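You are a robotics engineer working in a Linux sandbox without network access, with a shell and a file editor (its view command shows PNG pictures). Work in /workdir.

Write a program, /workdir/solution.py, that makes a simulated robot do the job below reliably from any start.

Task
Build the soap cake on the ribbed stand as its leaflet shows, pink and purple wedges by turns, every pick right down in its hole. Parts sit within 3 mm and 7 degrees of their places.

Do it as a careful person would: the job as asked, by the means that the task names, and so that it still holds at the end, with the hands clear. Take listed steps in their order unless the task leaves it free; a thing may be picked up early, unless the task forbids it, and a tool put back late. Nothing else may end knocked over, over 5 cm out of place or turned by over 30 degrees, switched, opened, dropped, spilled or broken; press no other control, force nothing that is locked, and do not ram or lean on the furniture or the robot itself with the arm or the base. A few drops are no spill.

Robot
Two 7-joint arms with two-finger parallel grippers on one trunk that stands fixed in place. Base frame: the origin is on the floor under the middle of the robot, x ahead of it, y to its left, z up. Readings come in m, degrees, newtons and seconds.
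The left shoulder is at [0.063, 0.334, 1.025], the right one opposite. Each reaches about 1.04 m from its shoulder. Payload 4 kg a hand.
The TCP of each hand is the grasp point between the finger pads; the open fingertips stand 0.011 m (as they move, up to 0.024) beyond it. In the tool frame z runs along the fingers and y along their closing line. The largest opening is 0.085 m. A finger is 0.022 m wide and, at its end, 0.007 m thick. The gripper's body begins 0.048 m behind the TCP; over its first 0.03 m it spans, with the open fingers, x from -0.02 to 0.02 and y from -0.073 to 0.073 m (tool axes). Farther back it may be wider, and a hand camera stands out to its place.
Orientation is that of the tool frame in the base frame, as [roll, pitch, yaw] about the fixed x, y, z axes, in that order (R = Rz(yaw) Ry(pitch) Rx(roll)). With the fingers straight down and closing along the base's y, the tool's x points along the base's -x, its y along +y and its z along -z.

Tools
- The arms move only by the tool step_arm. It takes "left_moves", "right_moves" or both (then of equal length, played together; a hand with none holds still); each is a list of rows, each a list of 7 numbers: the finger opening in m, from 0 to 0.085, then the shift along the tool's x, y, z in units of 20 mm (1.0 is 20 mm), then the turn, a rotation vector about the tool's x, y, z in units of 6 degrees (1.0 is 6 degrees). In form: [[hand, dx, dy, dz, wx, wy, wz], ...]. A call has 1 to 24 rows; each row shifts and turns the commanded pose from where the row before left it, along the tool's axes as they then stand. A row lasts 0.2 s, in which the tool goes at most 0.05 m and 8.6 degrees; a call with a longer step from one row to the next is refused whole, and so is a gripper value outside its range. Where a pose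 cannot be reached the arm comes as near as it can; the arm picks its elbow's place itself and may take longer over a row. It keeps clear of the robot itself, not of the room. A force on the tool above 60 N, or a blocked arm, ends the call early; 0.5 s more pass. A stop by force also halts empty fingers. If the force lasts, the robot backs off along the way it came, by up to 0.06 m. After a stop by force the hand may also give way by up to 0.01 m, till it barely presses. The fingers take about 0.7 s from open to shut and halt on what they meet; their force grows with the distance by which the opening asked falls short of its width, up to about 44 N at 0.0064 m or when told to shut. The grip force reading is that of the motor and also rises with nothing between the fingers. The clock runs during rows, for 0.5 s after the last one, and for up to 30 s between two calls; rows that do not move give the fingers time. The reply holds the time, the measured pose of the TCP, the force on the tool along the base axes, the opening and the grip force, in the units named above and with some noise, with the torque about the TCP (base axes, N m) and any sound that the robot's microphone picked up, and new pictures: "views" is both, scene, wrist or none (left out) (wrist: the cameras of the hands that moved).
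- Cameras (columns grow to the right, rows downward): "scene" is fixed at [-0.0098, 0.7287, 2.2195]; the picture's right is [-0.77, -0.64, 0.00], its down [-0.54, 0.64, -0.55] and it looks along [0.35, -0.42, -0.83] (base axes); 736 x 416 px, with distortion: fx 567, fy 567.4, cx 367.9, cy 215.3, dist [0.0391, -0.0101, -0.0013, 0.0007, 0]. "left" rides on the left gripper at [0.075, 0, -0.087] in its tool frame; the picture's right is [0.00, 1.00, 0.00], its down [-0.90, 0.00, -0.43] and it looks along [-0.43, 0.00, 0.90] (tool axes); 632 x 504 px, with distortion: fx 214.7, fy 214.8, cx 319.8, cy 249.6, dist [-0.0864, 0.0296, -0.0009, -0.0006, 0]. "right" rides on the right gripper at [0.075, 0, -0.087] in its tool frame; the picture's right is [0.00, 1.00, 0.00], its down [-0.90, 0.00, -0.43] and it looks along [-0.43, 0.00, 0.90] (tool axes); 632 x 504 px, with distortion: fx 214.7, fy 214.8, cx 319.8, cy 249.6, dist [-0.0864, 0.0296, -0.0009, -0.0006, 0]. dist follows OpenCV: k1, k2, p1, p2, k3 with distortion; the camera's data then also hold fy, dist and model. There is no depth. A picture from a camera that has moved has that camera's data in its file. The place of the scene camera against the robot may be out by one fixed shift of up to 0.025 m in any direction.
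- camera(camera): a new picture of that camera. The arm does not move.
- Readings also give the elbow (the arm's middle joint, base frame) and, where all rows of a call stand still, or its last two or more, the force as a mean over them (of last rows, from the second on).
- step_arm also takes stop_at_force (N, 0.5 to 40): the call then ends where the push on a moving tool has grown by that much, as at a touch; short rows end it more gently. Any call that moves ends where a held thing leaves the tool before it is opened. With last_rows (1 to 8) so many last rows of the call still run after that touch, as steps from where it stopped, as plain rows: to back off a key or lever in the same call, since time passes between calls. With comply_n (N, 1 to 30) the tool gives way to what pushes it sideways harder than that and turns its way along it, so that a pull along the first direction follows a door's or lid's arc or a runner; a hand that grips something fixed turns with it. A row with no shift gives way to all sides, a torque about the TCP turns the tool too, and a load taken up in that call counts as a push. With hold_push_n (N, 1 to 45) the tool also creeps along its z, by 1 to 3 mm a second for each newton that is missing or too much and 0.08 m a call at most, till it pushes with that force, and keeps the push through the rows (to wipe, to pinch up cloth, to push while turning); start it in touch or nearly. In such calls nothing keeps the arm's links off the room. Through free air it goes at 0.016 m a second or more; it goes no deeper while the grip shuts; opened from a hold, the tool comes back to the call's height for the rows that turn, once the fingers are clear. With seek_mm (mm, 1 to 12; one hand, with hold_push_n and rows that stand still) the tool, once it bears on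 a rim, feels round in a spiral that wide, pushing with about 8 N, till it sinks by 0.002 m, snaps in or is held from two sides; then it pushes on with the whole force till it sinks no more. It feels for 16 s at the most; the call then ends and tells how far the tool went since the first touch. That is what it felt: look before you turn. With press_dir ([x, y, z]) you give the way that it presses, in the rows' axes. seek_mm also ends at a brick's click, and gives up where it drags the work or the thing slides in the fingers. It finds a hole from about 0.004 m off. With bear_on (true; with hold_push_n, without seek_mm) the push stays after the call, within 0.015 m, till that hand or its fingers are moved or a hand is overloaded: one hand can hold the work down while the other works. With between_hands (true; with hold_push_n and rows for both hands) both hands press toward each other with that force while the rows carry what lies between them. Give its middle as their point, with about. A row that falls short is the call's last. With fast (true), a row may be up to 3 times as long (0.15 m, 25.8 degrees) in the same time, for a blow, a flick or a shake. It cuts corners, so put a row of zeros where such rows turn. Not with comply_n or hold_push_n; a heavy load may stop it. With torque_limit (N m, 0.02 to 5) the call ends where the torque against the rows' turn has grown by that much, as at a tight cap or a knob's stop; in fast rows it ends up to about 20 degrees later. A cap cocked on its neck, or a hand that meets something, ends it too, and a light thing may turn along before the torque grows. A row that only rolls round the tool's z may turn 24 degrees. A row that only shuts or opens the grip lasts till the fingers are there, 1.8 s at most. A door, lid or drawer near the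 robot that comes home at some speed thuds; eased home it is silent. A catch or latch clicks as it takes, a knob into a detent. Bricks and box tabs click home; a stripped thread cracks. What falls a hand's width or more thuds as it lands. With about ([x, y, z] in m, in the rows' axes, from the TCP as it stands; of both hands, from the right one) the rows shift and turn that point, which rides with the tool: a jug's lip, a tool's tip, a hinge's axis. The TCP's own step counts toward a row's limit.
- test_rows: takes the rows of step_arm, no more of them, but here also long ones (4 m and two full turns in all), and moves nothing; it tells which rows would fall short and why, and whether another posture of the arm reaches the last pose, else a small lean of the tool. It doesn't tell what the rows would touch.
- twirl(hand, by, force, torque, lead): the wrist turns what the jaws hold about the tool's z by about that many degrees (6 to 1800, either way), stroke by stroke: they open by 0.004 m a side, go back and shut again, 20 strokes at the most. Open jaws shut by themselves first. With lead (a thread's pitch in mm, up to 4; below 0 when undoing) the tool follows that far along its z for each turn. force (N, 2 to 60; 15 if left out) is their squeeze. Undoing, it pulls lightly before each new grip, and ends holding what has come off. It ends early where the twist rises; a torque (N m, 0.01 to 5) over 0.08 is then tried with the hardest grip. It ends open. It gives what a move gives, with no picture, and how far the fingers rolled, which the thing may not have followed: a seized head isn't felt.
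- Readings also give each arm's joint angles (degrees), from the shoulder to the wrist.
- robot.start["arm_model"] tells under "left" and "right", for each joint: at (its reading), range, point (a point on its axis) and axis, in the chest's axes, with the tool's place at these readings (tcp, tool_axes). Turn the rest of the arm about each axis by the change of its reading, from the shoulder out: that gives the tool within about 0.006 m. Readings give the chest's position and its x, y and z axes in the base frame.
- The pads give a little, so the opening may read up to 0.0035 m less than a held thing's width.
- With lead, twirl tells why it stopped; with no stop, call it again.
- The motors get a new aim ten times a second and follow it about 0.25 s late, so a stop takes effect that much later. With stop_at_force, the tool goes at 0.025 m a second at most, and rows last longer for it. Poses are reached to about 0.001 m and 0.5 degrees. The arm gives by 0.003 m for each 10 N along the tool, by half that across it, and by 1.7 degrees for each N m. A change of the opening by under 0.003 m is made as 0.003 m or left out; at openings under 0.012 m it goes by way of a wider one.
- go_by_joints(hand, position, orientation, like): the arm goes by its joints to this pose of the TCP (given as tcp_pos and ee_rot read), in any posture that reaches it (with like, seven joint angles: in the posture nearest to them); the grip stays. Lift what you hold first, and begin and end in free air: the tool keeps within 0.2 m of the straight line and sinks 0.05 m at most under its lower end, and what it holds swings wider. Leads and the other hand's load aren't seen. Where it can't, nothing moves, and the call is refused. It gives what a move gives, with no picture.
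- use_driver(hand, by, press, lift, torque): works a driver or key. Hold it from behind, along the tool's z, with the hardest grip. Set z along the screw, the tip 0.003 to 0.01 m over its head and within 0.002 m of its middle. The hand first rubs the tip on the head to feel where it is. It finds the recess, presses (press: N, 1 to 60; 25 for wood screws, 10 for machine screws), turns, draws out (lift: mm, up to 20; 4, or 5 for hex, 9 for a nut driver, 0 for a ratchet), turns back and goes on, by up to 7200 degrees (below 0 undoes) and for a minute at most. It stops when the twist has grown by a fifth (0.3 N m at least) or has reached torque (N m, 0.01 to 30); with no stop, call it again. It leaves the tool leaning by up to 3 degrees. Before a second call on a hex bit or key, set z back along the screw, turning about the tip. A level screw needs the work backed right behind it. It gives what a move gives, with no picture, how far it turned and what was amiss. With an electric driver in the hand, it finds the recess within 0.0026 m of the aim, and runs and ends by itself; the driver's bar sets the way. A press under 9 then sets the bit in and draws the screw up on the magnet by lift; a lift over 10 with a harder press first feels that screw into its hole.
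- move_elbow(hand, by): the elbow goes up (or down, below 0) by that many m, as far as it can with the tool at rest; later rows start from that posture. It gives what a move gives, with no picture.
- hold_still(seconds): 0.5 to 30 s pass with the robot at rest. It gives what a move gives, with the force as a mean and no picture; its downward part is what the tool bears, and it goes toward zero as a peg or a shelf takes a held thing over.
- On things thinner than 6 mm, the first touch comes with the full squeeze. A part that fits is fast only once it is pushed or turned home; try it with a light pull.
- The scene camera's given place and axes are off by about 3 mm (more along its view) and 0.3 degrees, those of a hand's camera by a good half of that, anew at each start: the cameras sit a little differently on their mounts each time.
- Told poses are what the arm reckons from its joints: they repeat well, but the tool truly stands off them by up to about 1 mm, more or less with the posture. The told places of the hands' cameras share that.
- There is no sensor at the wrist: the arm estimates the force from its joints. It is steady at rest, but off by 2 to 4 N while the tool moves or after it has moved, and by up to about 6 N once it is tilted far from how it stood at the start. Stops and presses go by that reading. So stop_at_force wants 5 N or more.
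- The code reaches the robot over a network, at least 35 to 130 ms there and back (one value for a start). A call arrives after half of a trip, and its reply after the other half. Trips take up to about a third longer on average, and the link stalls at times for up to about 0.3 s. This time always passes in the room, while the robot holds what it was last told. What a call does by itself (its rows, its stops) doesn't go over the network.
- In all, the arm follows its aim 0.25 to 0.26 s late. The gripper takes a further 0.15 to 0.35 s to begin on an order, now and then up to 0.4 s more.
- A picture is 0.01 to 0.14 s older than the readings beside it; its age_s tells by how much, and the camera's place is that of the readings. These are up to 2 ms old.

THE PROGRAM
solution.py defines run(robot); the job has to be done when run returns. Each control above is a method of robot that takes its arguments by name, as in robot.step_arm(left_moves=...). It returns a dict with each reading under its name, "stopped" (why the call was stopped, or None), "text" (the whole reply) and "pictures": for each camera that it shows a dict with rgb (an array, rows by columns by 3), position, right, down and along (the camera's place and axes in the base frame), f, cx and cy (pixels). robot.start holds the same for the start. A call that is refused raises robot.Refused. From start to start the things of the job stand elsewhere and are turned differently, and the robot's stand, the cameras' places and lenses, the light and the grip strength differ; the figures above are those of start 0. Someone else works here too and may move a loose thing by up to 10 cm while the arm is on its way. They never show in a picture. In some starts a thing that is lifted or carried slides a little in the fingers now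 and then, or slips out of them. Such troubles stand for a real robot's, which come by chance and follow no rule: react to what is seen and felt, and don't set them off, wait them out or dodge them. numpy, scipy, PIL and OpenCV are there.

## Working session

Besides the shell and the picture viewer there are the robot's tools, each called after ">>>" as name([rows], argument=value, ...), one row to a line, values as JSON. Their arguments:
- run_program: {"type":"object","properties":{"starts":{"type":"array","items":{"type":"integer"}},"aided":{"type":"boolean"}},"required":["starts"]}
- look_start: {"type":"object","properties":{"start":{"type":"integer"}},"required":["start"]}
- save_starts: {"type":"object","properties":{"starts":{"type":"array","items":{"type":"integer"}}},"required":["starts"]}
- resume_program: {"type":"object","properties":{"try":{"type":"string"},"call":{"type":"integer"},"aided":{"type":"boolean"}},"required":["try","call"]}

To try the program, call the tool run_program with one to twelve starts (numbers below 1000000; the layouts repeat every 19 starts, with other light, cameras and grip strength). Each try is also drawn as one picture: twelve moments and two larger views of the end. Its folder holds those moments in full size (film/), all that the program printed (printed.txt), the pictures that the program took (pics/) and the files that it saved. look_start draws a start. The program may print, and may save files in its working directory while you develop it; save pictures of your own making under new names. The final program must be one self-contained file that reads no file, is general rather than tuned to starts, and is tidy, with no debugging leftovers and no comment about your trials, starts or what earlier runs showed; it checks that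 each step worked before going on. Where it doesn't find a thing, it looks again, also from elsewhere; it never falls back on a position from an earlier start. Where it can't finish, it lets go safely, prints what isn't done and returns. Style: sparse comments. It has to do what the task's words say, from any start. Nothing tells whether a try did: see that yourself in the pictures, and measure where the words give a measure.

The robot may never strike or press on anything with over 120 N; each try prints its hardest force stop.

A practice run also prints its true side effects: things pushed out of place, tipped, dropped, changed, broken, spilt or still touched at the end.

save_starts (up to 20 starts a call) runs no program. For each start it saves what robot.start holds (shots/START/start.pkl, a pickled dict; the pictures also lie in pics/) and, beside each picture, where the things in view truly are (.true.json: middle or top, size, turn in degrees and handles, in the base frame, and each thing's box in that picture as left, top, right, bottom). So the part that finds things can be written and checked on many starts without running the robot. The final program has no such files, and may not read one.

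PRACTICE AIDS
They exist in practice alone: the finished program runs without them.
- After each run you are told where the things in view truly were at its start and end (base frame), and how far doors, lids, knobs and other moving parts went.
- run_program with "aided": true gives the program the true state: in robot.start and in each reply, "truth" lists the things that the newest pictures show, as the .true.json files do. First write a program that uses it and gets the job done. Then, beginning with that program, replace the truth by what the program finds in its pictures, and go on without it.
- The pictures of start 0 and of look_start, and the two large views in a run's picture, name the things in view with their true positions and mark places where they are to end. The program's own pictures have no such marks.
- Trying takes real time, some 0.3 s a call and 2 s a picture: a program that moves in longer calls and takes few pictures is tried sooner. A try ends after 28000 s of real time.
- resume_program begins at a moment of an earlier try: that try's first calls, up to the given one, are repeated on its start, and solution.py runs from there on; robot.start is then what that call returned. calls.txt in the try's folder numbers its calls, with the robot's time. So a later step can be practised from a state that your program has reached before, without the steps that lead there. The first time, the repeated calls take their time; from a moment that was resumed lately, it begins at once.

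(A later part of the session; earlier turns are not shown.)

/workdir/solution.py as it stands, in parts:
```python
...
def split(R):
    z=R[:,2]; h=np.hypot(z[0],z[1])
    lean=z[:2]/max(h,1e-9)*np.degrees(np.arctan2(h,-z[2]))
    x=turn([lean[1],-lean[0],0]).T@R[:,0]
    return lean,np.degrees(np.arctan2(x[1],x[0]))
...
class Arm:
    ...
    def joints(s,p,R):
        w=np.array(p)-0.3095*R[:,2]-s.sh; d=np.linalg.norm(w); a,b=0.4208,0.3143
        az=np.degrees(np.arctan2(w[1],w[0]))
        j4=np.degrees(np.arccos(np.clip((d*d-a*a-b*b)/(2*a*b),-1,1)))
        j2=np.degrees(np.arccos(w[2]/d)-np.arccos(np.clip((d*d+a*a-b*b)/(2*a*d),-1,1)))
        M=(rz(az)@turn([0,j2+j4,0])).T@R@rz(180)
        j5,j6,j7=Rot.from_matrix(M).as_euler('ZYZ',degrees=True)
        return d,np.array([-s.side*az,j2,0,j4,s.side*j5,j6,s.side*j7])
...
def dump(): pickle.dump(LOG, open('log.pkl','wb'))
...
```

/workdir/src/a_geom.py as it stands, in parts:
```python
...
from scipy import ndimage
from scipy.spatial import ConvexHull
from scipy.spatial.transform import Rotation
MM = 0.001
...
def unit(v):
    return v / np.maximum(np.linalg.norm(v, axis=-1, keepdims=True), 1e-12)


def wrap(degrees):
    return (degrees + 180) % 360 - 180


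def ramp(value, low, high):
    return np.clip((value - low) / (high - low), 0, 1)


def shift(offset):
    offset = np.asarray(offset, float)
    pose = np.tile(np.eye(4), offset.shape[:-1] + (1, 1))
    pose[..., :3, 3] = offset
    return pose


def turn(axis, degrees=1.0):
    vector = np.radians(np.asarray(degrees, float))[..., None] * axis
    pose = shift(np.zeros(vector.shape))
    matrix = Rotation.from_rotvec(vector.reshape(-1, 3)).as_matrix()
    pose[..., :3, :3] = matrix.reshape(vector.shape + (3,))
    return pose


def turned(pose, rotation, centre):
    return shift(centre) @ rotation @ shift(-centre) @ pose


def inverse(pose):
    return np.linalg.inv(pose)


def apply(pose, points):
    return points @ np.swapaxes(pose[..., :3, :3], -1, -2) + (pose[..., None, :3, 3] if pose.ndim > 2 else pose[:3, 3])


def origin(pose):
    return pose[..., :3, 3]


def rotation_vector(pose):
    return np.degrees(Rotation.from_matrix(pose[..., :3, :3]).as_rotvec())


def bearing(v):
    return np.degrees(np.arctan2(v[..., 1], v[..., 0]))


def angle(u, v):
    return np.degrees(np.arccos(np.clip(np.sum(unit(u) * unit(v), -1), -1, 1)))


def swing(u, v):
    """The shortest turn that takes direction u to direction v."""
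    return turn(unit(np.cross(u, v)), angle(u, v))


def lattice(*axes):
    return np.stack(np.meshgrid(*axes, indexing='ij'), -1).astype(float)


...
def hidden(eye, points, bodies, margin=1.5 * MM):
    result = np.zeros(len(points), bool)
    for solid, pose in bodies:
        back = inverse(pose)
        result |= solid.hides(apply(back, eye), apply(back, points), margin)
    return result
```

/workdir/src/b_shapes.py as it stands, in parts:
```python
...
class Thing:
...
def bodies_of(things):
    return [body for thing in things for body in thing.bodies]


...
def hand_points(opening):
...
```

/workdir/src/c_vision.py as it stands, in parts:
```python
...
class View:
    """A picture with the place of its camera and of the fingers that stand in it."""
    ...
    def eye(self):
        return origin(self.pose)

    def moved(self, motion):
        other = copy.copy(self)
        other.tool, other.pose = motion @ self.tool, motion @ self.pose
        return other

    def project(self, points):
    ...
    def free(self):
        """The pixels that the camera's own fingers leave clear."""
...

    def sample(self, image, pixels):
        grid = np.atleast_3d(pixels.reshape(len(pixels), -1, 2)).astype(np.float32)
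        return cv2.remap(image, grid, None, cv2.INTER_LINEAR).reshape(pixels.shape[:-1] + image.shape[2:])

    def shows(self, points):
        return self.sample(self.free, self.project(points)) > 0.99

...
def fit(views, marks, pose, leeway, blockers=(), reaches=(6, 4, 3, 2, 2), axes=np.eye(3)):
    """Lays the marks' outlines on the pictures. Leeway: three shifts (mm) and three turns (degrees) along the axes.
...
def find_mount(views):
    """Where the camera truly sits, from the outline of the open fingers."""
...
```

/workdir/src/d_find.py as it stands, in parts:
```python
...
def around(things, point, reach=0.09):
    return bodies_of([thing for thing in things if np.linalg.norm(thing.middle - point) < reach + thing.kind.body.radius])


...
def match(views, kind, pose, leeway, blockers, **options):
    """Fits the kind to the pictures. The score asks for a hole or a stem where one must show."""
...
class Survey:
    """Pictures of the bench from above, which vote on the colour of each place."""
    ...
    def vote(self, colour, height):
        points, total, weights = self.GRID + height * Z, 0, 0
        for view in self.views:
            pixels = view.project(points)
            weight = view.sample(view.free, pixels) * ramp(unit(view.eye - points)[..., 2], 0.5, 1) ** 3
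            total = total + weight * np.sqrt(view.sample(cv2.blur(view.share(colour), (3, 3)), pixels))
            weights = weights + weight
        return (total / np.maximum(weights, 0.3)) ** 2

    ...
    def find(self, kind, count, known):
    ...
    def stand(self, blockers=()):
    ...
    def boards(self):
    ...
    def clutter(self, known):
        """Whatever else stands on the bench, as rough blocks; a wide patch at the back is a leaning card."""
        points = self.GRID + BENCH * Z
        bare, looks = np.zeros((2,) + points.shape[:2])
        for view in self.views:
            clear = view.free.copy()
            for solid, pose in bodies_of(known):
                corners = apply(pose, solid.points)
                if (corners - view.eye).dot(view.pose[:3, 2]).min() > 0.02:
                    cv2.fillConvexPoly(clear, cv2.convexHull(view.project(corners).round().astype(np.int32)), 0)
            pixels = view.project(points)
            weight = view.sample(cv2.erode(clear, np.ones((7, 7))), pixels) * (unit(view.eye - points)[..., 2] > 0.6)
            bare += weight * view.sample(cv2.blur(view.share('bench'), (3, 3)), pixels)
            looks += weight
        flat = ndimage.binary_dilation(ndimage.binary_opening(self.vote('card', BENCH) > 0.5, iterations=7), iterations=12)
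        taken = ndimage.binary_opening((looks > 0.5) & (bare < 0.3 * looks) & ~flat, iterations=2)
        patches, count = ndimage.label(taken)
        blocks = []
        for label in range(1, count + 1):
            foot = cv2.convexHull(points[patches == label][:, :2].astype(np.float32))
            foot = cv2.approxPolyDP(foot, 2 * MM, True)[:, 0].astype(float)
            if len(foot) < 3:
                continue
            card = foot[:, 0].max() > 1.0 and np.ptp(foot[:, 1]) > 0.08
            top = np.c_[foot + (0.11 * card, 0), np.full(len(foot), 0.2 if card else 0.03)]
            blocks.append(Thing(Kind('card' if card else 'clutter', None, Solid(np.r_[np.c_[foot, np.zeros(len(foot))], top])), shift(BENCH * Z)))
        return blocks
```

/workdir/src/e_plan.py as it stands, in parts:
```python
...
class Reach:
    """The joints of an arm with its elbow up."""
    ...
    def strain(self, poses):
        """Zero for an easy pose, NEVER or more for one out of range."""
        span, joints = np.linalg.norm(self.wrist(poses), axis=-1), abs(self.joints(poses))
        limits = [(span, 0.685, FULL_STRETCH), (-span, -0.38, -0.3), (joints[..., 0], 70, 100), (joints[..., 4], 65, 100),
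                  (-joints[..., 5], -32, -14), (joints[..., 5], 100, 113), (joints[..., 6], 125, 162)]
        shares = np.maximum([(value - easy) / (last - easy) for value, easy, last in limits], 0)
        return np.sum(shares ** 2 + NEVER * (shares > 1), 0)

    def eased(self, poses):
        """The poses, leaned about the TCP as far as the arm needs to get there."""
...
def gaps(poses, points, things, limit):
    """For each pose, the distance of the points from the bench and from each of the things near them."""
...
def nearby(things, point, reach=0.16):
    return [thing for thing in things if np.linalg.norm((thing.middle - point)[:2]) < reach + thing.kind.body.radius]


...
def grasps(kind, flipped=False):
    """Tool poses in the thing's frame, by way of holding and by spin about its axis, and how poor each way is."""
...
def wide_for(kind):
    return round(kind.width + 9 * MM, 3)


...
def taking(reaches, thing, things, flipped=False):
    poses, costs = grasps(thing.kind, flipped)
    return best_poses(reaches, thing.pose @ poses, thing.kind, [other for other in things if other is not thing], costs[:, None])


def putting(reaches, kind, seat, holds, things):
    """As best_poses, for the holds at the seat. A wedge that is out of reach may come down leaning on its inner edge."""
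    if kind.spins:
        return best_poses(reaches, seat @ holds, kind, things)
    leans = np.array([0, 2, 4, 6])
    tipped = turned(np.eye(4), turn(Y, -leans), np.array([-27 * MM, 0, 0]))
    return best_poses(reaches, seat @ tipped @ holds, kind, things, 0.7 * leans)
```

```bash
cd /workdir && cat > src/f_arm.py <<'E'


# ---------------------------------------------------------------- moving an arm

ROOM = 18 * MM
TOUCH = 8.0


class Mishap(Exception):
    """A step went wrong. A fresh look at the bench decides what comes next."""


def facing(position, tilt, heading=0.0):
    return shift(position) @ turn(Z, heading) @ turn(Y, -tilt) @ DOWN


def raised(pose, height):
    return shift(height * Z) @ pose


def apart(first, second):
    """The distance between two poses and the angle between them."""
    step = inverse(first) @ second
    return np.linalg.norm(origin(step), axis=-1), np.linalg.norm(rotation_vector(step), axis=-1)


def line(start, goal, stride=0.035, long_way=False):
    """Poses from start to goal, a row apart, with the lean and the heading changing evenly."""
    ends = np.array([start, goal])
    leans = swing(-Z, ends[:, :3, 2])
    lean, heading = rotation_vector(leans), bearing((inverse(leans) @ ends)[:, :3, 0])
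    spin = wrap(heading[1] - heading[0])
    spin -= long_way * np.copysign(360, spin)
    sweep = np.hypot(np.linalg.norm(lean[1] - lean[0]), spin)
    count = int(max(apart(start, goal)[0] / stride, sweep / (200 * stride))) + 1
    shares = np.arange(1, count + 1) / count
    return (shift(origin(start) + np.outer(shares, origin(goal) - origin(start)))
            @ turn(lean[0] + np.outer(shares, lean[1] - lean[0])) @ turn(Z, heading[0] + shares * spin) @ DOWN)


class Arm:
    def __init__(self, robot, name):
        self.robot, self.name = robot, name
        self.side = 1 if name == 'left' else -1
        self.reach = Reach(np.array(robot.start['chest position']) + (0.06, 0.33 * self.side, 0))
        self.rest = facing((0.5, 0.48 * self.side, 0.98), 15)
        self.picture, self.mount, self.tint = robot.start['pictures'][name], MOUNT, None
        self.jaws, self.load = OPEN, None
        self.read(robot.start)

    def read(self, reply):
        self.tool = shift(reply[self.name + '_tcp_pos'])
        self.tool[:3, :3] = Rotation.from_euler('xyz', reply[self.name + '_ee_rot'], degrees=True).as_matrix()
        self.opening = min(reply[self.name + '_gripper_width'], OPEN)
        self.force = np.array(reply[self.name + '_force'])

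    def call(self, control, **arguments):
        try:
            reply = control(**arguments)
        except self.robot.Refused as refusal:
            raise Mishap(f'the {self.name} arm refused a move: {refusal}') from None
        self.read(reply)
        if self.load and not self.holds(self.load.kind):
            name, self.load = self.load.kind.name, None
            raise Mishap(f'the {name} slipped out of the {self.name} hand')
        return reply

    def holds(self, kind):
        return -6 * MM < self.opening - kind.width < 3 * MM

    def follow(self, poses, **options):
        """Runs through the poses, a row each. Only a stop that was asked for is no mishap."""
        for first in range(0, len(poses), 24):
            chain = np.array([self.tool, *poses[first:first + 24]])
            steps = inverse(chain[:-1]) @ chain[1:]
            rows = np.c_[np.full(len(steps), self.jaws), origin(steps) / 0.02, rotation_vector(steps) / 6].round(5)
            reply = self.call(self.robot.step_arm, **{self.name + '_moves': rows.tolist()}, **options)
            if reply['stopped'] and not options:
                raise Mishap(f'the {self.name} arm was stopped: {reply["stopped"]}')
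            if reply['stopped']:
                break
        return reply

    def slide(self, goal, stride=0.02):
        self.follow([*line(self.tool, goal, stride), goal])

    def feel(self, goal, stride):
        """Goes on till something is touched."""
        self.follow([*line(self.tool, goal, stride), goal], stop_at_force=TOUCH)

    def settle(self, goal):
        for _ in range(4):
            distance, degrees = apart(self.tool, goal)
            if distance < 0.35 * MM and degrees < 0.3:
                break
            self.slide(goal)

    def grip(self, opening):
        self.jaws = opening
        self.follow([self.tool])

    def go_by_joints(self, goal):
        self.call(self.robot.go_by_joints, hand=self.name, position=origin(goal).tolist(), like=self.reach.joints(goal).tolist(),
                  orientation=Rotation.from_matrix(goal[:3, :3]).as_euler('xyz', degrees=True).tolist())

    @property
    def points(self):
        """The hand and what it holds, in the tool frame."""
        if self.load:
            return np.concatenate([hand_points(self.load.kind.width)] + [apply(pose, solid.points) for solid, pose in self.load.bodies])
        return np.r_[hand_points(round(self.opening, 3)), hand_points(self.jaws)]

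    def room(self, poses, things):
        return gaps(poses, self.points, things, ROOM).min(0)

    def travel(self, goal, things):
        """Goes up, across and down, no higher than the things on the way ask for."""
        ends = np.array([self.tool, goal])
        floor = BENCH + 0.11 * (apart(*ends)[0] > 0.2)
        long_way = min((False, True), key=lambda way: np.sum(1 + self.reach.strain(self.reach.eased(line(*ends, long_way=way)))))
        routes = []
        for height in max(ends[:, 2, 3].min(), floor) + np.arange(0, 0.2, 0.015):
            start, end = (raised(pose, max(height - pose[2, 3], 0)) for pose in ends)
            routes.append((self.room(self.reach.eased(line(start, end, 0.015, long_way)), things).min(), start, end))
            if routes[-1][0] > 0.8 * ROOM:
                break
        _, start, end = max(routes, key=lambda route: route[0])
        legs = [line(self.tool, start), line(start, end, long_way=long_way), line(end, goal)]
        self.follow(self.reach.eased(np.concatenate([[*leg, leg[-1]] for leg in legs])))
        if apart(self.tool, self.reach.eased(goal))[0] > 4 * MM or apart(self.tool, self.reach.eased(goal))[1] > 3:
            raise Mishap(f'the {self.name} arm did not get where it was sent')

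    def park(self, things):
        if apart(self.tool, self.rest)[0] > 0.02:
            self.travel(self.rest, things)
            self.go_by_joints(self.rest)

    def view(self):
        return View(self.picture, self.tool, self.mount, self.opening, self.tint)

    def look(self):
        self.picture = self.follow([self.tool], views='wrist')['pictures'][self.name]
        return self.view()

    def past_load(self, view):
        """The view with what the hand holds blanked out."""
        return view.without([(solid, view.tool @ pose) for solid, pose in self.load.bodies], 9) if self.load else view

    def vantages(self, goal, points, things, count):
        """Tool poses above the goal, turned like it, from which the points can be told apart best."""
        across = np.arange(-0.12, 0.121, 0.03)
        offsets = lattice(across, across, np.arange(0.04, 0.17, 0.03)).reshape(-1, 3)
        poses = self.reach.eased(shift(offsets) @ goal)
        centre = points.mean(0)
        rays = origin(poses @ self.mount) - centre
        fine = (self.reach.strain(poses) < NEVER) & (angle(rays, Z) < 48)
        fine[fine] = self.room(poses[fine], nearby(things, centre, 0.3)) > 0.9 * ROOM
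        if fine.sum() < count:
            raise Mishap(f'the {self.name} hand has no room to look from')
        poses, rays, offsets = poses[fine], rays[fine], offsets[fine]
        camera, blockers = self.past_load(self.view()), around(things, centre)
        camera = camera.moved(inverse(camera.tool))
        seen = np.array([np.mean(camera.moved(pose).shows(points) & ~hidden(centre + ray, points, blockers))
                         for pose, ray in zip(poses, rays)])
        sharp = seen ** 2 * ramp(angle(-rays, (poses @ self.mount)[:, :3, 2]), 60, 30) * (0.15 / np.linalg.norm(rays, axis=1)) ** 2
        told = sharp[:, None, None] * (np.eye(3) - unit(rays)[:, :, None] * unit(rays)[:, None]) + 0.02 * np.eye(3)
        effort = 2 * np.linalg.norm(offsets, axis=1) + 0.1 * self.reach.strain(poses)
        doubt = np.trace(inverse(told[:, None] + told), axis1=2, axis2=3) + effort[:, None] + effort if count > 1 else effort - sharp
        best = np.array(np.unravel_index(doubt.argmin(), doubt.shape))
        return poses[best[np.argsort(-effort[best])]]

    def study(self, goal, points, things, count=2):
        views = []
        for pose in self.vantages(goal, points, things, count):
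            self.travel(pose, things)
            views.append(self.look())
        return views
E
python - <<'E'
import re
p='/workdir/src/c_vision.py'; s=open(p).read()
s=s.replace('''    def sample(self, image, pixels):''','''    def without(self, bodies, margin):
        """The view with these bodies blanked out."""
        mask = np.ones_like(self.free)
        for solid, pose in bodies:
            corners = apply(pose, solid.points)
            if (corners - self.eye).dot(self.pose[:3, 2]).min() > 0.02:
                cv2.fillConvexPoly(mask, cv2.convexHull(self.project(corners).round().astype(np.int32)), 0)
        other = copy.copy(self)
        other.free = self.free * cv2.erode(mask, np.ones((margin, margin)))
        return other

    def sample(self, image, pixels):''')
open(p,'w').write(s)
p='/workdir/src/d_find.py'; s=open(p).read()
old=s[s.index("            clear = view.free.copy()"):s.index("            bare += weight")]
s=s.replace(old,'''            pixels = view.project(points)
            weight = view.sample(view.without(bodies_of(known), 7).free, pixels) * (unit(view.eye - points)[..., 2] > 0.6)
''')
open(p,'w').write(s)
p='/workdir/src/a_geom.py'; s=open(p).read()
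s=s.replace("from scipy.spatial import ConvexHull","from scipy.optimize import linear_sum_assignment\nfrom scipy.spatial import ConvexHull")
open(p,'w').write(s)
E
cat > src/h_job.py <<'E'


# ---------------------------------------------------------------- the job

SURVEY = [(0.53, 0.48, 0.93, 15), (0.53, 0.28, 0.93, 15), (0.53, 0.09, 0.93, 15),
          (0.72, 0.09, 0.90, 22), (0.72, 0.28, 0.90, 22), (0.72, 0.48, 0.90, 22)]


class Seat:
    """A place in the cake, on the stand or on the thing in another seat."""

    def __init__(self, kind, base=None, offset=None):
        self.kind, self.base, self.thing = kind, base, None
        self.offset = shift(base.kind.height * Z) if base and offset is None else offset

    @property
    def pose(self):
        return self.base.thing.pose @ self.offset

    def misfit(self, pose):
        """How far a thing at this pose is from sitting here, in mm and degrees."""
        step = inverse(self.pose) @ pose
        degrees = angle(step[:3, 2], Z) if self.kind.spins else np.linalg.norm(rotation_vector(step))
        return np.linalg.norm(origin(step)) / MM, degrees


def leaflet(stand):
    """The steps of the leaflet, each a list of seats."""
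    cells = [turn(Z, 45 * cell) @ shift(CELL_RADIUS * X) for cell in range(8)]
    pink = [Seat(PINK, stand, cell) for cell in cells[::2]]
    purple = [Seat(PURPLE, stand, cell) for cell in cells[1::2]]
    core = Seat(CORE, stand, np.eye(4))
    green = Seat(GREEN, core)
    return [pink, purple, [Seat(CREAM, seat) for seat in pink], [Seat(RED, seat) for seat in purple],
            [core], [green], [Seat(YELLOW, green)]]


def circle(pose, radius):
    return apply(pose, origin(turn(Z, np.arange(0, 360, 30)) @ shift([radius, 0, 6 * MM])))


def squeezed(kind, pose):
    """A thing's pose in the tool frame once the pads have centred and squared it."""
    middle = apply(pose, kind.body.centre)
    across = pose[:3, 2] * (1, 0, 1)
    pose = turned(pose, swing(pose[:3, 2], across), middle)
    if not kind.spins:
        pose = turned(pose, swing(pose[:3, 0], Y * pose[1, 0]), middle)
    return shift(-middle * Y) @ pose


class Job:
    def __init__(self, robot):
        self.arms = [Arm(robot, 'left'), Arm(robot, 'right')]
        self.reaches = [arm.reach for arm in self.arms]
        self.stand = Seat(STAND)
        self.steps = leaflet(self.stand)
        self.seats = [seat for step in self.steps for seat in step]
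        self.loose, self.others = [], []

    @property
    def built(self):
        return [seat.thing for seat in [self.stand] + self.seats if seat.thing]

    @property
    def things(self):
        return self.built + self.loose + self.others

    def besides(self, thing):
        return [other for other in self.things if other is not thing]

    def clear_for(self, arm):
        for other in self.arms:
            if other is not arm:
                other.park(self.things)

    def sweep(self, arm):
        """Pictures of one half of the bench. The first sweep also tells the camera's mount and tint."""
        self.clear_for(arm)
        arm.jaws, shots = OPEN, []
        for x, y, z, tilt in SURVEY:
            arm.travel(facing((x, y * arm.side, z), tilt), self.things)
            shots.append((arm.look(), arm.picture))
        if arm.tint is None:
            arm.tint = np.median([view.tint for view, _ in shots], 0)
            arm.mount = find_mount([view for view, _ in shots])
        return [View(picture, view.tool, arm.mount, view.opening, arm.tint) for view, picture in shots]

    def survey(self):
        survey = Survey([view for arm in self.arms for view in self.sweep(arm)])
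        if not self.stand.thing:
            self.stand.thing = survey.stand()
        self.loose, self.others = [], survey.boards()
        for kind, count in COUNTS.items():
            missing = count - sum(thing.kind is kind for thing in self.built)
            self.loose += survey.find(kind, missing, self.things) if missing else []
        self.others += survey.clutter(self.things)

    def choose(self, seats):
        """The thing, seat, arm and way of holding to go on with, such that the other seats can be filled too."""
        kind = seats[0].kind
        things = [thing for thing in self.loose if thing.kind is kind]
        if not things:
            raise Mishap(f'no {kind.name} is in sight')
        takes = [taking(self.reaches, thing, self.things) for thing in things]
        puts = [putting(self.reaches, kind, seat.pose, grasps(kind)[0], self.things)[0] for seat in seats]
        costs = np.array([[take[0] + put for put in puts] for take in takes])
        least = costs.min((2, 3))
        row, column = min(zip(*linear_sum_assignment(least ** 2)), key=lambda pair: least[pair])
        hand, way = np.unravel_index(costs[row, column].argmin(), costs.shape[2:])
        if least[row, column] > NEVER / 2:
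            raise Mishap(f'no hand can bring a {kind.name} to its place')
        return things[row], seats[column], self.arms[hand], takes[row][1][hand, way]

    def refit(self, views, thing, leeway):
        found = match(views, thing.kind, thing.pose, leeway, around(self.besides(thing), thing.middle))
        return found

    def take(self, arm, thing, goal):
        kind, grasp = thing.kind, inverse(thing.pose) @ goal
        self.clear_for(arm)
        arm.jaws = wide_for(kind)
        sway = 0.3 if thing.pose[2, 2] > 0.999 else 3
        views = arm.study(goal, apply(thing.pose, kind.body.points), self.besides(thing))
        found = self.refit(views, thing, (3, 3, 1, sway, sway, 6))
        if found.score < 0.35:
            raise Mishap(f'the {kind.name} is not where it was')
        thing.pose = found.pose
        goal = thing.pose @ grasp
        approach = unit(Z - goal[:3, 1] * goal[2, 1])
        hover = shift(approach * (kind.height + 0.005)) @ goal
        arm.travel(hover, self.things)
        arm.settle(hover)
        arm.feel(goal, 5 * MM)
        if apart(arm.tool, goal)[0] > 2.5 * MM:
            raise Mishap(f'the fingers met something on their way to the {kind.name}')
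        arm.settle(goal)
        views.append(arm.look())
        found = self.refit(views, thing, (2, 2, 1, sway, sway, 4))
        thing.pose = found.pose
        hold = squeezed(kind, inverse(arm.tool) @ thing.pose)
        arm.grip(0.0)
        if not arm.holds(kind):
            raise Mishap(f'the fingers shut without the {kind.name}')
        self.loose.remove(thing)
        arm.load = Thing(kind, hold)
        arm.slide(raised(arm.tool, 0.02), 5 * MM)

    def aim(self, arm, seat):
        """The tool pose that puts the load into the seat."""
        kind = seat.kind
        holds = turn(Z, np.arange(0, 360, 10) if kind.spins else [0]) @ inverse(arm.load.pose)
        costs, poses = putting([arm.reach], kind, seat.pose, holds[None], self.things)
        if costs.min() > NEVER / 2:
            raise Mishap(f'the {arm.name} hand cannot put the {kind.name} in its place')
        return poses[0, 0]

    def refit_base(self, views, seat):
        base = seat.base.thing
        if base.kind is STAND:
            pose, found = fit(views, STAND.marks, base.pose, (2, 2, 1, 0.01, 0.01, 0.5), bodies_of(self.built[1:]))
            score = found[0]
        else:
            found = self.refit(views, base, (2, 2, 1, 0.3, 0.3, 2))
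            pose, score = found.pose, found.score
        base.pose, base.score = pose, score

    def put(self, arm, seat):
        kind = seat.kind
        goal = self.aim(arm, seat)
        lying = inverse(seat.pose) @ goal @ arm.load.pose
        views = arm.study(goal, circle(seat.pose, 0.01 if kind.stem else 0.026), self.things)
        self.refit_base([arm.past_load(view) for view in views], seat)
        goal = seat.pose @ lying @ inverse(arm.load.pose)
        mouth = (STEM_LENGTH if kind.stem else 4 * MM) + 4 * MM
        heights = mouth + np.arange(0, 0.1, 0.005)
        own = np.concatenate([apply(pose, solid.points) for solid, pose in arm.load.bodies])
        clear = gaps(np.array([raised(goal, height) for height in heights]), own, self.built, ROOM).min(0)
        hover = arm.reach.eased(raised(goal, heights[np.argmax(clear > 8 * MM)]))
        arm.travel(hover, self.things)
        arm.settle(hover)
        arm.look()
        arm.feel(raised(goal, mouth), 4 * MM)
        arm.settle(raised(goal, mouth))
        arm.feel(raised(goal, -1.5 * MM), 1.5 * MM)
        if arm.tool[2, 3] - goal[2, 3] > 2 * MM:
            arm.follow([arm.tool] * 2, hold_push_n=10, seek_mm=4, press_dir=(-arm.tool[2, :3]).tolist())
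        thing = Thing(kind, arm.tool @ arm.load.pose)
        arm.load = None
        self.loose.append(thing)
        arm.grip(wide_for(kind))
        arm.slide(arm.reach.eased(raised(arm.tool, kind.height)), 0.01)
        views = arm.study(goal, apply(thing.pose, kind.body.points), self.besides(thing))
        self.refit_base(views, seat)
        found = self.refit(views, thing, (2, 2, 2, 3, 3, 3))
        thing.pose, thing.score = found.pose, found.score
        self.check(seat, thing)

    def check(self, seat, thing):
        distance, degrees = seat.misfit(thing.pose)
        self.loose.remove(thing)
        seat.thing = thing
        if seat.kind.stem:
            thing.pose = seat.pose

    def build(self):
        for arm in self.arms:
            arm.go_by_joints(arm.rest)
        self.survey()
        mishaps = 0
        for step in self.steps:
            while not all(seat.thing for seat in step):
                try:
                    thing, seat, arm, goal = self.choose([seat for seat in step if not seat.thing])
                    self.take(arm, thing, goal)
                    self.put(arm, seat)
                except Mishap as mishap:
                    print(mishap)
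                    mishaps += 1
                    if mishaps > 3:
                        return
                    for arm in self.arms:
                        if apart(arm.tool, arm.rest)[0] > 0.02:
                            arm.load = None
                            arm.grip(0.06)
                            arm.slide(arm.reach.eased(raised(arm.tool, 0.06)))
                    self.survey()
        for arm in self.arms:
            arm.park(self.things)


def run(robot):
    Job(robot).build()
E
cat > src/z_debug.py <<'E'


# ---- development hooks
import pickle, time, traceback
np.set_printoptions(precision=2, suppress=True, linewidth=200)
LOG, TXT, STATE = [], open('log.txt', 'w'), dict(n=0, truth=None, tag='')
def note(*a):
    print(f"[{STATE['n']}]", *a, file=TXT, flush=True)
_call = Arm.call
def call(self, control, **arguments):
    def wrapped(**kw):
        STATE['n'] += 1
        r = control(**kw)
        if r.get('truth'): STATE['truth'] = r['truth']
        n = self.name
        rows = kw.get(n + '_moves', [])
        opts = {k: v for k, v in kw.items() if k not in (n + '_moves', 'like', 'orientation', 'hand', 'position')}
        note(f"   {r['time_s']:.0f}s {n[0]} rows {len(rows)} {opts or ''} at {np.array(r[n + '_tcp_pos']) * 1000} w {r[n + '_gripper_width'] * 1000:.1f} F {r[n + '_force']} T {r[n + '_wrist_torque']} q {np.round(r[n + '_joint angles']).astype(int)}",
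             ('STOP ' + str(r['stopped'])) if r['stopped'] else '')
        known = tuple(k for k in r)
        extra = [l for l in r['text'].split('\n') if l.strip() and not l.startswith(('time_s', 'left_', 'right_', 'chest', 'left joints', 'right joints', 'truth'))]
        if extra and 'views' not in kw: note('      TEXT', ' | '.join(extra)[:400])
        if 'views' in kw:
            pic = dict(r['pictures'][n]); pic['rgb'] = cv2.imencode('.png', np.asarray(pic['rgb']))[1]
            LOG.append(dict(n=STATE['n'], tag=STATE['tag'], name=n, pic=pic, pos=r[n + '_tcp_pos'], rot=r[n + '_ee_rot'], opening=r[n + '_gripper_width'], mount=self.mount, tint=self.tint,
                            load=self.load and (self.load.kind.name, self.load.pose), truth=r.get('truth'),
                            things=[(t.kind.name, t.pose.copy()) for t in STATE['job'].things if t.kind.colour]))
        return r
    return _call(self, wrapped, **arguments)
Arm.call = call
def versus(kind, pose):
    c = apply(pose, np.array([0, 0, 0.003]) if kind in (CREAM, RED) else kind.body.centre)
    C = [t for t in STATE['truth'] or [] if kind.name.split()[0] in t['name'] and 'soap' in t['name']]
    if not C: return f'at {c * 1000} tilt {angle(pose[:3, 2], Z):.1f}'
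    b = min(C, key=lambda t: np.linalg.norm(c - t['centre']))
    return f"at {c * 1000} err {(c - b['centre']) * 1000} tilt {angle(pose[:3, 2], Z):.1f}/{b.get('tilt')}" + ('' if kind.spins else f" dyaw {wrap(bearing(pose[:3, 0]) - b['yaw']):.1f}")
def hook(cls, name, before=None, after=None):
    f = getattr(cls, name)
    def g(self, *a, **k):
        if before: before(self, *a, **k)
        r = f(self, *a, **k)
        if after: after(self, r, *a, **k)
        return r
    setattr(cls, name, g)
def tag(t): STATE['tag'] = t
hook(Job, '__init__', after=lambda s, r, *a: STATE.update(job=s))
hook(Job, 'survey', lambda s, *a, **k: (tag('survey'), note('SURVEY')), lambda s, r, *a, **k: [note(' found', t.kind.name, f'{t.score:.2f}', versus(t.kind, t.pose)) for t in s.built + s.loose])
hook(Job, 'take', lambda s, arm, thing, goal, *a: (tag('take'), note('TAKE', thing.kind.name, arm.name, versus(thing.kind, thing.pose), f'hand tilt {angle(goal[:3, 2], -Z):.0f}')))
hook(Job, 'put', lambda s, arm, seat: (tag('put'), note('PUT', seat.kind.name, origin(seat.pose) * 1000)))
hook(Job, 'refit', after=lambda s, r, views, thing, *a: note(' refit', thing.kind.name, len(views), f'{r.score:.2f} moved {(r.middle - thing.middle) * 1000}', versus(r.kind, r.pose)))
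hook(Job, 'refit_base', after=lambda s, r, views, seat: note(' base', f'{seat.base.thing.score:.2f} seat {origin(seat.pose) * 1000} yaw {bearing(seat.pose[:3, 0]):.1f}'))
hook(Job, 'check', lambda s, seat, thing: note('CHECK', thing.kind.name, f'{thing.score:.2f}', origin(inverse(seat.pose) @ thing.pose) * 1000, np.array(seat.misfit(thing.pose))))
hook(Arm, 'feel', after=lambda s, r, goal, *a: note(' feel off', (origin(s.tool) - origin(goal)) * 1000, f'{apart(s.tool, goal)[1]:.2f}'))
def after_look(s, view):
    if s.load:
        m = match([view], s.load.kind, s.tool @ s.load.pose, (3, 0.3, 3, 0.3, 3, 0.3), [], axes=s.tool[:3, :3])
        d = inverse(s.tool) @ m.pose
        note(' load', versus(s.load.kind, s.tool @ s.load.pose), f'| seen {m.score:.2f}', (apply(d, m.kind.body.centre) - s.load.middle) * 1000, rotation_vector(d @ inverse(s.load.pose)))
hook(Arm, 'look', after=after_look)
_init = Mishap.__init__
Mishap.__init__ = lambda s, *a: (note('MISHAP', *a), _init(s, *a))[1]
_run = run
def run(robot):
    try:
        _run(robot)
    except Exception:
        note(traceback.format_exc()); print(traceback.format_exc()[-600:])
    finally:
        pickle.dump(LOG, open('log.pkl', 'wb'))
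E
cat > mk.sh <<'E'
#!/bin/sh
cd /workdir
if [ "$1" = final ]; then cat src/[a-y]_*.py > solution.py; else cat src/[a-z]_*.py > solution.py; fi
python -m pyflakes solution.py 2>/dev/null; python -c "compile(open('/workdir/solution.py').read(),'s','exec')"; wc -l solution.py
E
chmod +x mk.sh; ./mk.sh
```

```text
1228 solution.py
```

>>> run_program(starts=[0], aided=true)

```text
start 0: the program ran to its end; ended at 1462 s after 824 calls; force stops 0; side effects: none; picture: runs/010_start0/film.png
truly, at the start (base frame, m): pink soap wedge middle [0.534, 0.138, 0.762], turned -44.0 degrees; cream soap peony middle [0.828, 0.152, 0.755], turned -80.0 degrees; pink soap wedge middle [0.551, 0.222, 0.762], turned 178.0 degrees; cream soap peony middle [0.637, 0.285, 0.761], turned -23.0 degrees; pink soap wedge middle [0.547, 0.297, 0.762], turned 3.0 degrees; cream soap peony middle [0.79, 0.314, 0.755], turned -73.0 degrees; pink soap wedge middle [0.555, 0.373, 0.762], turned 176.0 degrees; cream soap peony middle [0.703, 0.282, 0.761], turned 117.0 degrees; purple soap wedge middle [0.547, -0.017, 0.762], turned -2.0 degrees; red soap peony middle [0.73, -0.248, 0.753], turned -45.0 degrees; purple soap wedge middle [0.551, -0.092, 0.762], turned 178.0 degrees; red soap peony middle [0.652, -0.272, 0.752], turned 26.0 degrees; purple soap wedge middle [0.546, -0.17, 0.762], turned 1.0 degrees; red soap peony middle [0.52, -0.252, 0.755], turned 108.0 degrees; purple soap wedge middle [0.509, -0.332, 0.762], turned 40.0 degrees; red soap peony middle [0.829, -0.179, 0.755], turned 88.0 degrees
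truly, at the end (base frame, m): pink soap wedge middle [0.749, 0.059, 0.792], turned -5.0 degrees; cream soap peony middle [0.751, 0.059, 0.818], turned -155.0 degrees; pink soap wedge middle [0.701, 0.117, 0.792], turned 85.0 degrees; cream soap peony middle [0.638, 0.068, 0.818], turned -31.0 degrees; pink soap wedge middle [0.64, 0.068, 0.792], turned 175.0 degrees; cream soap peony middle [0.701, 0.119, 0.818], turned -61.0 degrees; pink soap wedge middle [0.691, 0.009, 0.792], turned -95.0 degrees; cream soap peony middle [0.691, 0.007, 0.818], turned 23.0 degrees; purple soap wedge middle [0.739, 0.098, 0.792], turned 40.0 degrees; red soap peony middle [0.652, 0.025, 0.818], turned -75.0 degrees; purple soap wedge middle [0.659, 0.106, 0.792], turned 130.0 degrees; red soap peony middle [0.657, 0.108, 0.818], turned 171.0 degrees; purple soap wedge middle [0.73, 0.021, 0.792], turned -50.0 degrees; red soap peony middle [0.74, 0.099, 0.818], turned 157.0 degrees; purple soap wedge middle [0.653, 0.027, 0.792], turned -140.0 degrees; red soap peony middle [0.731, 0.02, 0.818], turned 116.0 degrees
the purple wedge slipped out of the right hand
the right arm did not get where it was sent
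```

View /workdir/runs/010_start0/film.png

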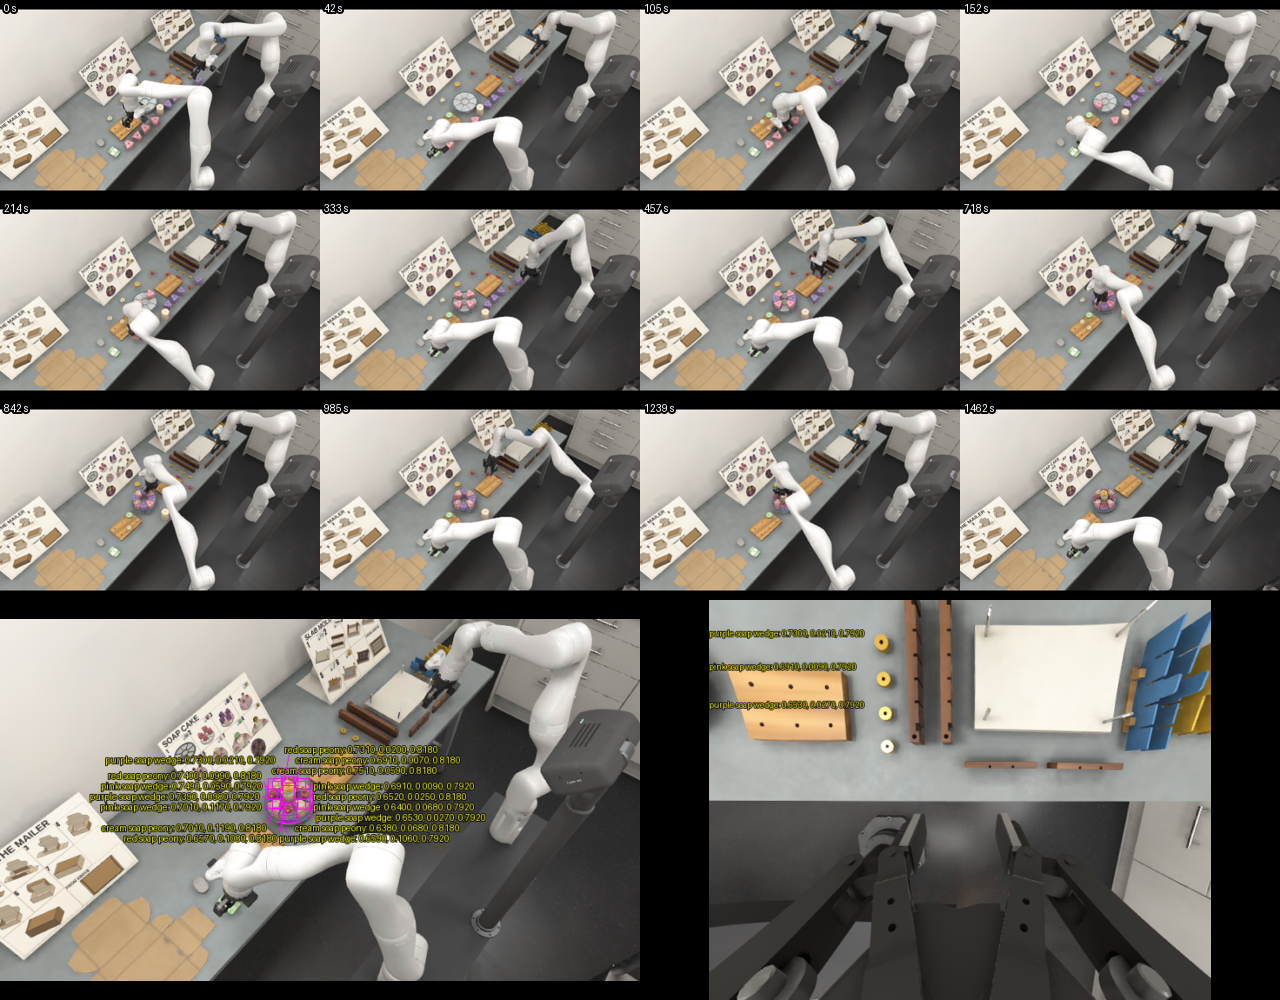

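```bash
cd /workdir && ls runs/010_start0 && sed -n '48,105p' runs/010_start0/log.txt | cut -c1-230
```

```text
calls.txt
film
film.png
log.pkl
log.txt
pics
printed.txt
solution.py
[28]  found cream peony 0.77 at [704.19 282.09 760.99] err [ 1.19  0.09 -0.01] tilt 0.0/0
[28]  found cream peony 0.76 at [829.69 152.49 754.99] err [ 1.69  0.49 -0.01] tilt 0.0/0
[28] TAKE pink wedge left at [551.95 222.62 762.37] err [0.95 0.62 0.37] tilt 0.0/0 dyaw 0.1 hand tilt 0
[29]    80s r rows 12  at [ 499.6 -479.5  980. ] w 85.1 F [0.1, -0.3, 1.2] T [0.11, 0.12, -0.28] q [-32  16 -11 103  -3  47  22] 
[30]    81s r rows 0  at [ 499.8 -480.   980.5] w 85.1 F [0.1, -0.5, -0.2] T [0.05, 0.01, -0.22] q [-23  16  -1 103  -8  48  27] 
[31]    86s l rows 18  at [461.7 192.7 816.2] w 59.2 F [-1.3, -0.3, 0.2] T [0.05, -0.22, 0.1] q [ 30  34  15 109 -14  39 -94] 
[32]    86s l rows 1 {'views': 'wrist'} at [461.9 192.7 816.6] w 59.2 F [-1.5, -0.2, 0.2] T [0.04, -0.23, 0.1] q [ 30  34  16 109 -14  39 -94] 
[33]    89s l rows 10  at [612.3 193.4 815.8] w 59.2 F [0.1, -0.7, 0.0] T [0.17, -0.01, 0.06] q [ 22  48  16  78 -14  56 -92] 
[34]    90s l rows 1 {'views': 'wrist'} at [612.2 193.4 815.9] w 59.2 F [0.0, -0.7, 0.1] T [0.17, -0.03, 0.06] q [ 22  48  16  78 -14  56 -92] 
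[34]  refit pink wedge 2 0.96 moved [-0.32 -0.22 -0.09] at [551.62 222.4  762.29] err [0.62 0.4  0.29] tilt 0.1/0 dyaw 0.1
[35]    92s l rows 7  at [551.2 222.6 827.1] w 59.2 F [-0.5, -0.5, 0.0] T [0.07, 0.06, 0.14] q [ 22  40  16  93 -14  49 -88] 
[36]    93s l rows 2  at [551.8 222.1 825.6] w 59.2 F [0.0, -0.4, 0.1] T [0.08, 0.0, 0.11] q [ 22  40  16  93 -14  48 -89] 
[37]    94s l rows 2  at [551.9 222.1 825.5] w 59.2 F [0.1, -0.4, 0.2] T [0.07, 0.01, 0.1] q [ 22  40  16  93 -14  48 -89] 
[38]    95s l rows 2  at [551.5 222.7 826.6] w 59.2 F [0.2, 0.3, 0.0] T [0.01, 0.01, 0.13] q [ 22  40  16  93 -14  49 -88] 
[39]    96s l rows 2  at [552.2 222.3 825.8] w 59.2 F [-0.6, 0.1, 0.0] T [-0.02, -0.08, 0.13] q [ 22  41  16  92 -14  50 -88] 
[40]    99s l rows 11 {'stop_at_force': 8.0} at [551.5 222.9 775.6] w 59.2 F [0.7, -0.3, 0.3] T [0.09, 0.13, 0.0] q [ 21  45  15  95 -16  42 -87] 
[40]  feel off [-0.14  0.47 -0.63] 0.20
[41]    100s l rows 2  at [552.  221.7 777. ] w 59.2 F [0.7, 0.0, 0.2] T [0.03, 0.01, -0.03] q [ 22  45  15  95 -16  42 -87] 
[42]    101s l rows 2  at [551.6 222.8 775.7] w 59.2 F [0.9, -0.6, 0.3] T [0.15, 0.1, 0.06] q [ 21  45  15  94 -16  42 -87] 
[43]    102s l rows 2  at [551.3 222.6 777. ] w 59.2 F [0.5, -0.5, 0.7] T [0.17, 0.0, 0.08] q [ 22  45  15  95 -16  42 -87] 
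[44]    103s l rows 2  at [552.1 222.  775.8] w 59.2 F [0.5, -1.2, 0.8] T [0.2, 0.05, 0.0] q [ 21  46  15  94 -16  43 -87] 
[45]    103s l rows 1 {'views': 'wrist'} at [551.9 222.  775.8] w 59.2 F [0.5, -1.1, 0.8] T [0.2, 0.05, 0.0] q [ 21  45  15  94 -16  43 -87] 
[45]  refit pink wedge 3 0.91 moved [-0.12 -0.08 -0.05] at [551.5  222.32 762.24] err [0.5  0.32 0.24] tilt 0.3/0 dyaw 0.1
[46]    105s l rows 1  at [551.8 221.9 775.9] w 49.9 F [0.3, -1.1, 0.5] T [0.23, 0.0, 0.01] q [ 21  46  15  94 -16  43 -87] 
[47]    107s l rows 6  at [551.6 222.1 795.3] w 49.9 F [0.3, -0.7, -1.7] T [0.14, 0.05, -0.01] q [ 22  44  15  94 -16  45 -87] 
[47] PUT pink wedge [691.12 122.4  770.29]
[48]    112s l rows 19  at [661.5  30.4 845.9] w 49.9 F [-0.3, -0.8, -0.7] T [0.12, -0.14, 0.02] q [ 25  61  -3  43   3  77 -28] 
[49]    112s l rows 1 {'views': 'wrist'} at [661.6  30.4 846.2] w 49.9 F [-0.3, -0.8, -0.6] T [0.11, -0.14, 0.02] q [ 25  61  -3  43   3  77 -28] 
[49]  load at [661.95  30.43 832.64] err [-0.05  0.43 -0.36] tilt 0.2/0 dyaw 0.3 | seen 0.97 [-0.53 -0.05  0.84] [-0.05  0.56  0.04]
[50]    115s l rows 11  at [661.3 210.3 846.5] w 49.9 F [-0.1, 0.3, -1.5] T [-0.02, -0.22, 0.08] q [  9  52  -5  63   5  65 -14] 
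[51]    116s l rows 1 {'views': 'wrist'} at [661.4 210.3 846.4] w 49.9 F [-0.2, 0.3, -1.4] T [-0.01, -0.23, 0.08] q [  9  52  -5  63   5  65 -14] 
[51]  load at [661.77 210.32 832.84] err [ 0.77  0.32 -0.16] tilt 0.1/0 dyaw -0.1 | seen 0.89 [-0.36 -0.03  0.64] [-0.04  0.64  0.03]
[51]  base 0.80 seat [690.7  122.83 770.6 ] yaw 90.1
[52]    118s l rows 8  at [690.2 121.  819.6] w 49.9 F [-0.8, -0.8, -1.2] T [0.2, -0.19, 0.11] q [ 17  61  -4  48   4  71 -20] 
[53]    119s l rows 1 {'views': 'wrist'} at [690.3 121.2 819.8] w 49.9 F [-0.9, -0.9, -1.1] T [0.22, -0.2, 0.1] q [ 17  61  -4  48   4  71 -20] 
[53]  load at [690.67 121.22 806.24] err [0.67 0.22 0.24] tilt 0.1/0 dyaw -0.1 | seen 1.04 [-0.12 -0.12  0.4 ] [-0.01  0.59  0.  ]
[54]    120s l rows 3 {'stop_at_force': 8.0} at [689.8 120.4 814.7] w 49.9 F [-0.5, -0.6, -0.8] T [0.12, -0.17, 0.08] q [ 17  61  -4  48   4  70 -21] 
[54]  feel off [-0.53 -0.43  0.04] 0.32
[55]    121s l rows 2  at [690.5 121.  814.2] w 49.9 F [-1.0, -0.1, -0.5] T [0.0, -0.27, 0.08] q [ 17  61  -4  48   4  71 -20] 
[56]    122s l rows 2  at [690.5 120.9 814.9] w 49.9 F [-0.9, -0.1, -0.6] T [0.02, -0.27, 0.06] q [ 17  61  -4  48   4  71 -20] 
[57]    124s l rows 8 {'stop_at_force': 8.0} at [690.9 120.4 806.3] w 49.9 F [-0.5, -0.3, 0.9] T [0.03, -0.03, -0.03] q [ 17  62  -4  48   4  70 -20] 
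[57]  feel off [ 0.57 -0.43  1.14] 0.17
[58]    126s l rows 1  at [690.7 120.4 805.2] w 59.2 F [-0.7, -0.2, -0.1] T [-0.03, -0.13, -0.02] q [ 17  62  -4  48   4  70 -20] 
[59]    127s l rows 6  at [690.4 120.9 850.6] w 58.9 F [-0.5, -0.2, -1.3] T [0.01, -0.09, 0.01] q [ 17  59  -4  46   4  75 -20] 
[60]    130s l rows 8  at [660.4 210.6 846.3] w 59.2 F [-0.1, -1.2, -0.7] T [0.23, -0.02, 0.09] q [  9  51  -5  64   4  65 -14] 
[61]    130s l rows 1 {'views': 'wrist'} at [660.5 210.6 846. ] w 59.2 F [-0.1, -1.2, -0.7] T [0.24, -0.01, 0.09] q [  9  51  -5  64   4  65 -14] 
[62]    133s l rows 10  at [630.5  61.8 846.5] w 59.2 F [-0.1, -0.4, -0.3] T [0.19, 0.01, -0.03] q [ 23  54  -4  58   3  68 -27] 
[63]    134s l rows 1 {'views': 'wrist'} at [630.5  61.7 846.7] w 59.2 F [-0.1, -0.5, -0.2] T [0.2, 0.02, -0.03] q [ 23  54  -4  58   3  68 -27] 
[63]  base 0.78 seat [690.48 122.91 770.62] yaw 90.1
[63]  refit pink wedge 2 0.76 moved [ 0.1   0.08 -0.55] at [691.35 120.46 792.18] err [ 0.35  0.46 -0.82] tilt 0.7/0 dyaw 0.1
[63] CHECK pink wedge 0.76 [-0.18 -0.92 -0.91] [1.3  0.71]
[63] TAKE pink wedge left at [555.15 373.73 762.37] err [0.15 0.73 0.37] tilt 0.0/0 dyaw 0.1 hand tilt 7
[64]    139s l rows 19  at [464.9 403.9 817.8] w 59.2 F [0.4, 0.4, -0.1] T [0.05, 0.09, -0.01] q [-40  39 -36 108  22  42  87] 
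[65]    139s l rows 1 {'views': 'wrist'} at [465.  403.9 818. ] w 59.2 F [0.4, 0.4, -0.1] T [0.06, 0.09, 0.0] q [-40  39 -36 108  22  42  87] 
[66]    142s l rows 10  at [615.3 435.7 817.4] w 59.2 F [-1.9, -0.7, 0.2] T [0.12, -0.31, 0.11] q [-31  54 -33  74  22  61  91] 
[67]    143s l rows 1 {'views': 'wrist'} at [615.3 435.6 817.5] w 59.2 F [-1.9, -0.8, 0.2] T [0.13, -0.32, 0.1] q [-31  54 -33  74  22  61  91] 
[67]  refit pink wedge 2 1.00 moved [-0.04 -0.03 -0.63] at [555.11 373.7  761.74] err [ 0.11  0.7  -0.26] tilt 0.1/0 dyaw 0.3
[68]    145s l rows 8  at [554.8 374.9 826.6] w 59.2 F [-0.1, 0.0, 0.4] T [0.01, 0.1, -0.06] q [-30  46 -35  91  21  52  84] 
```

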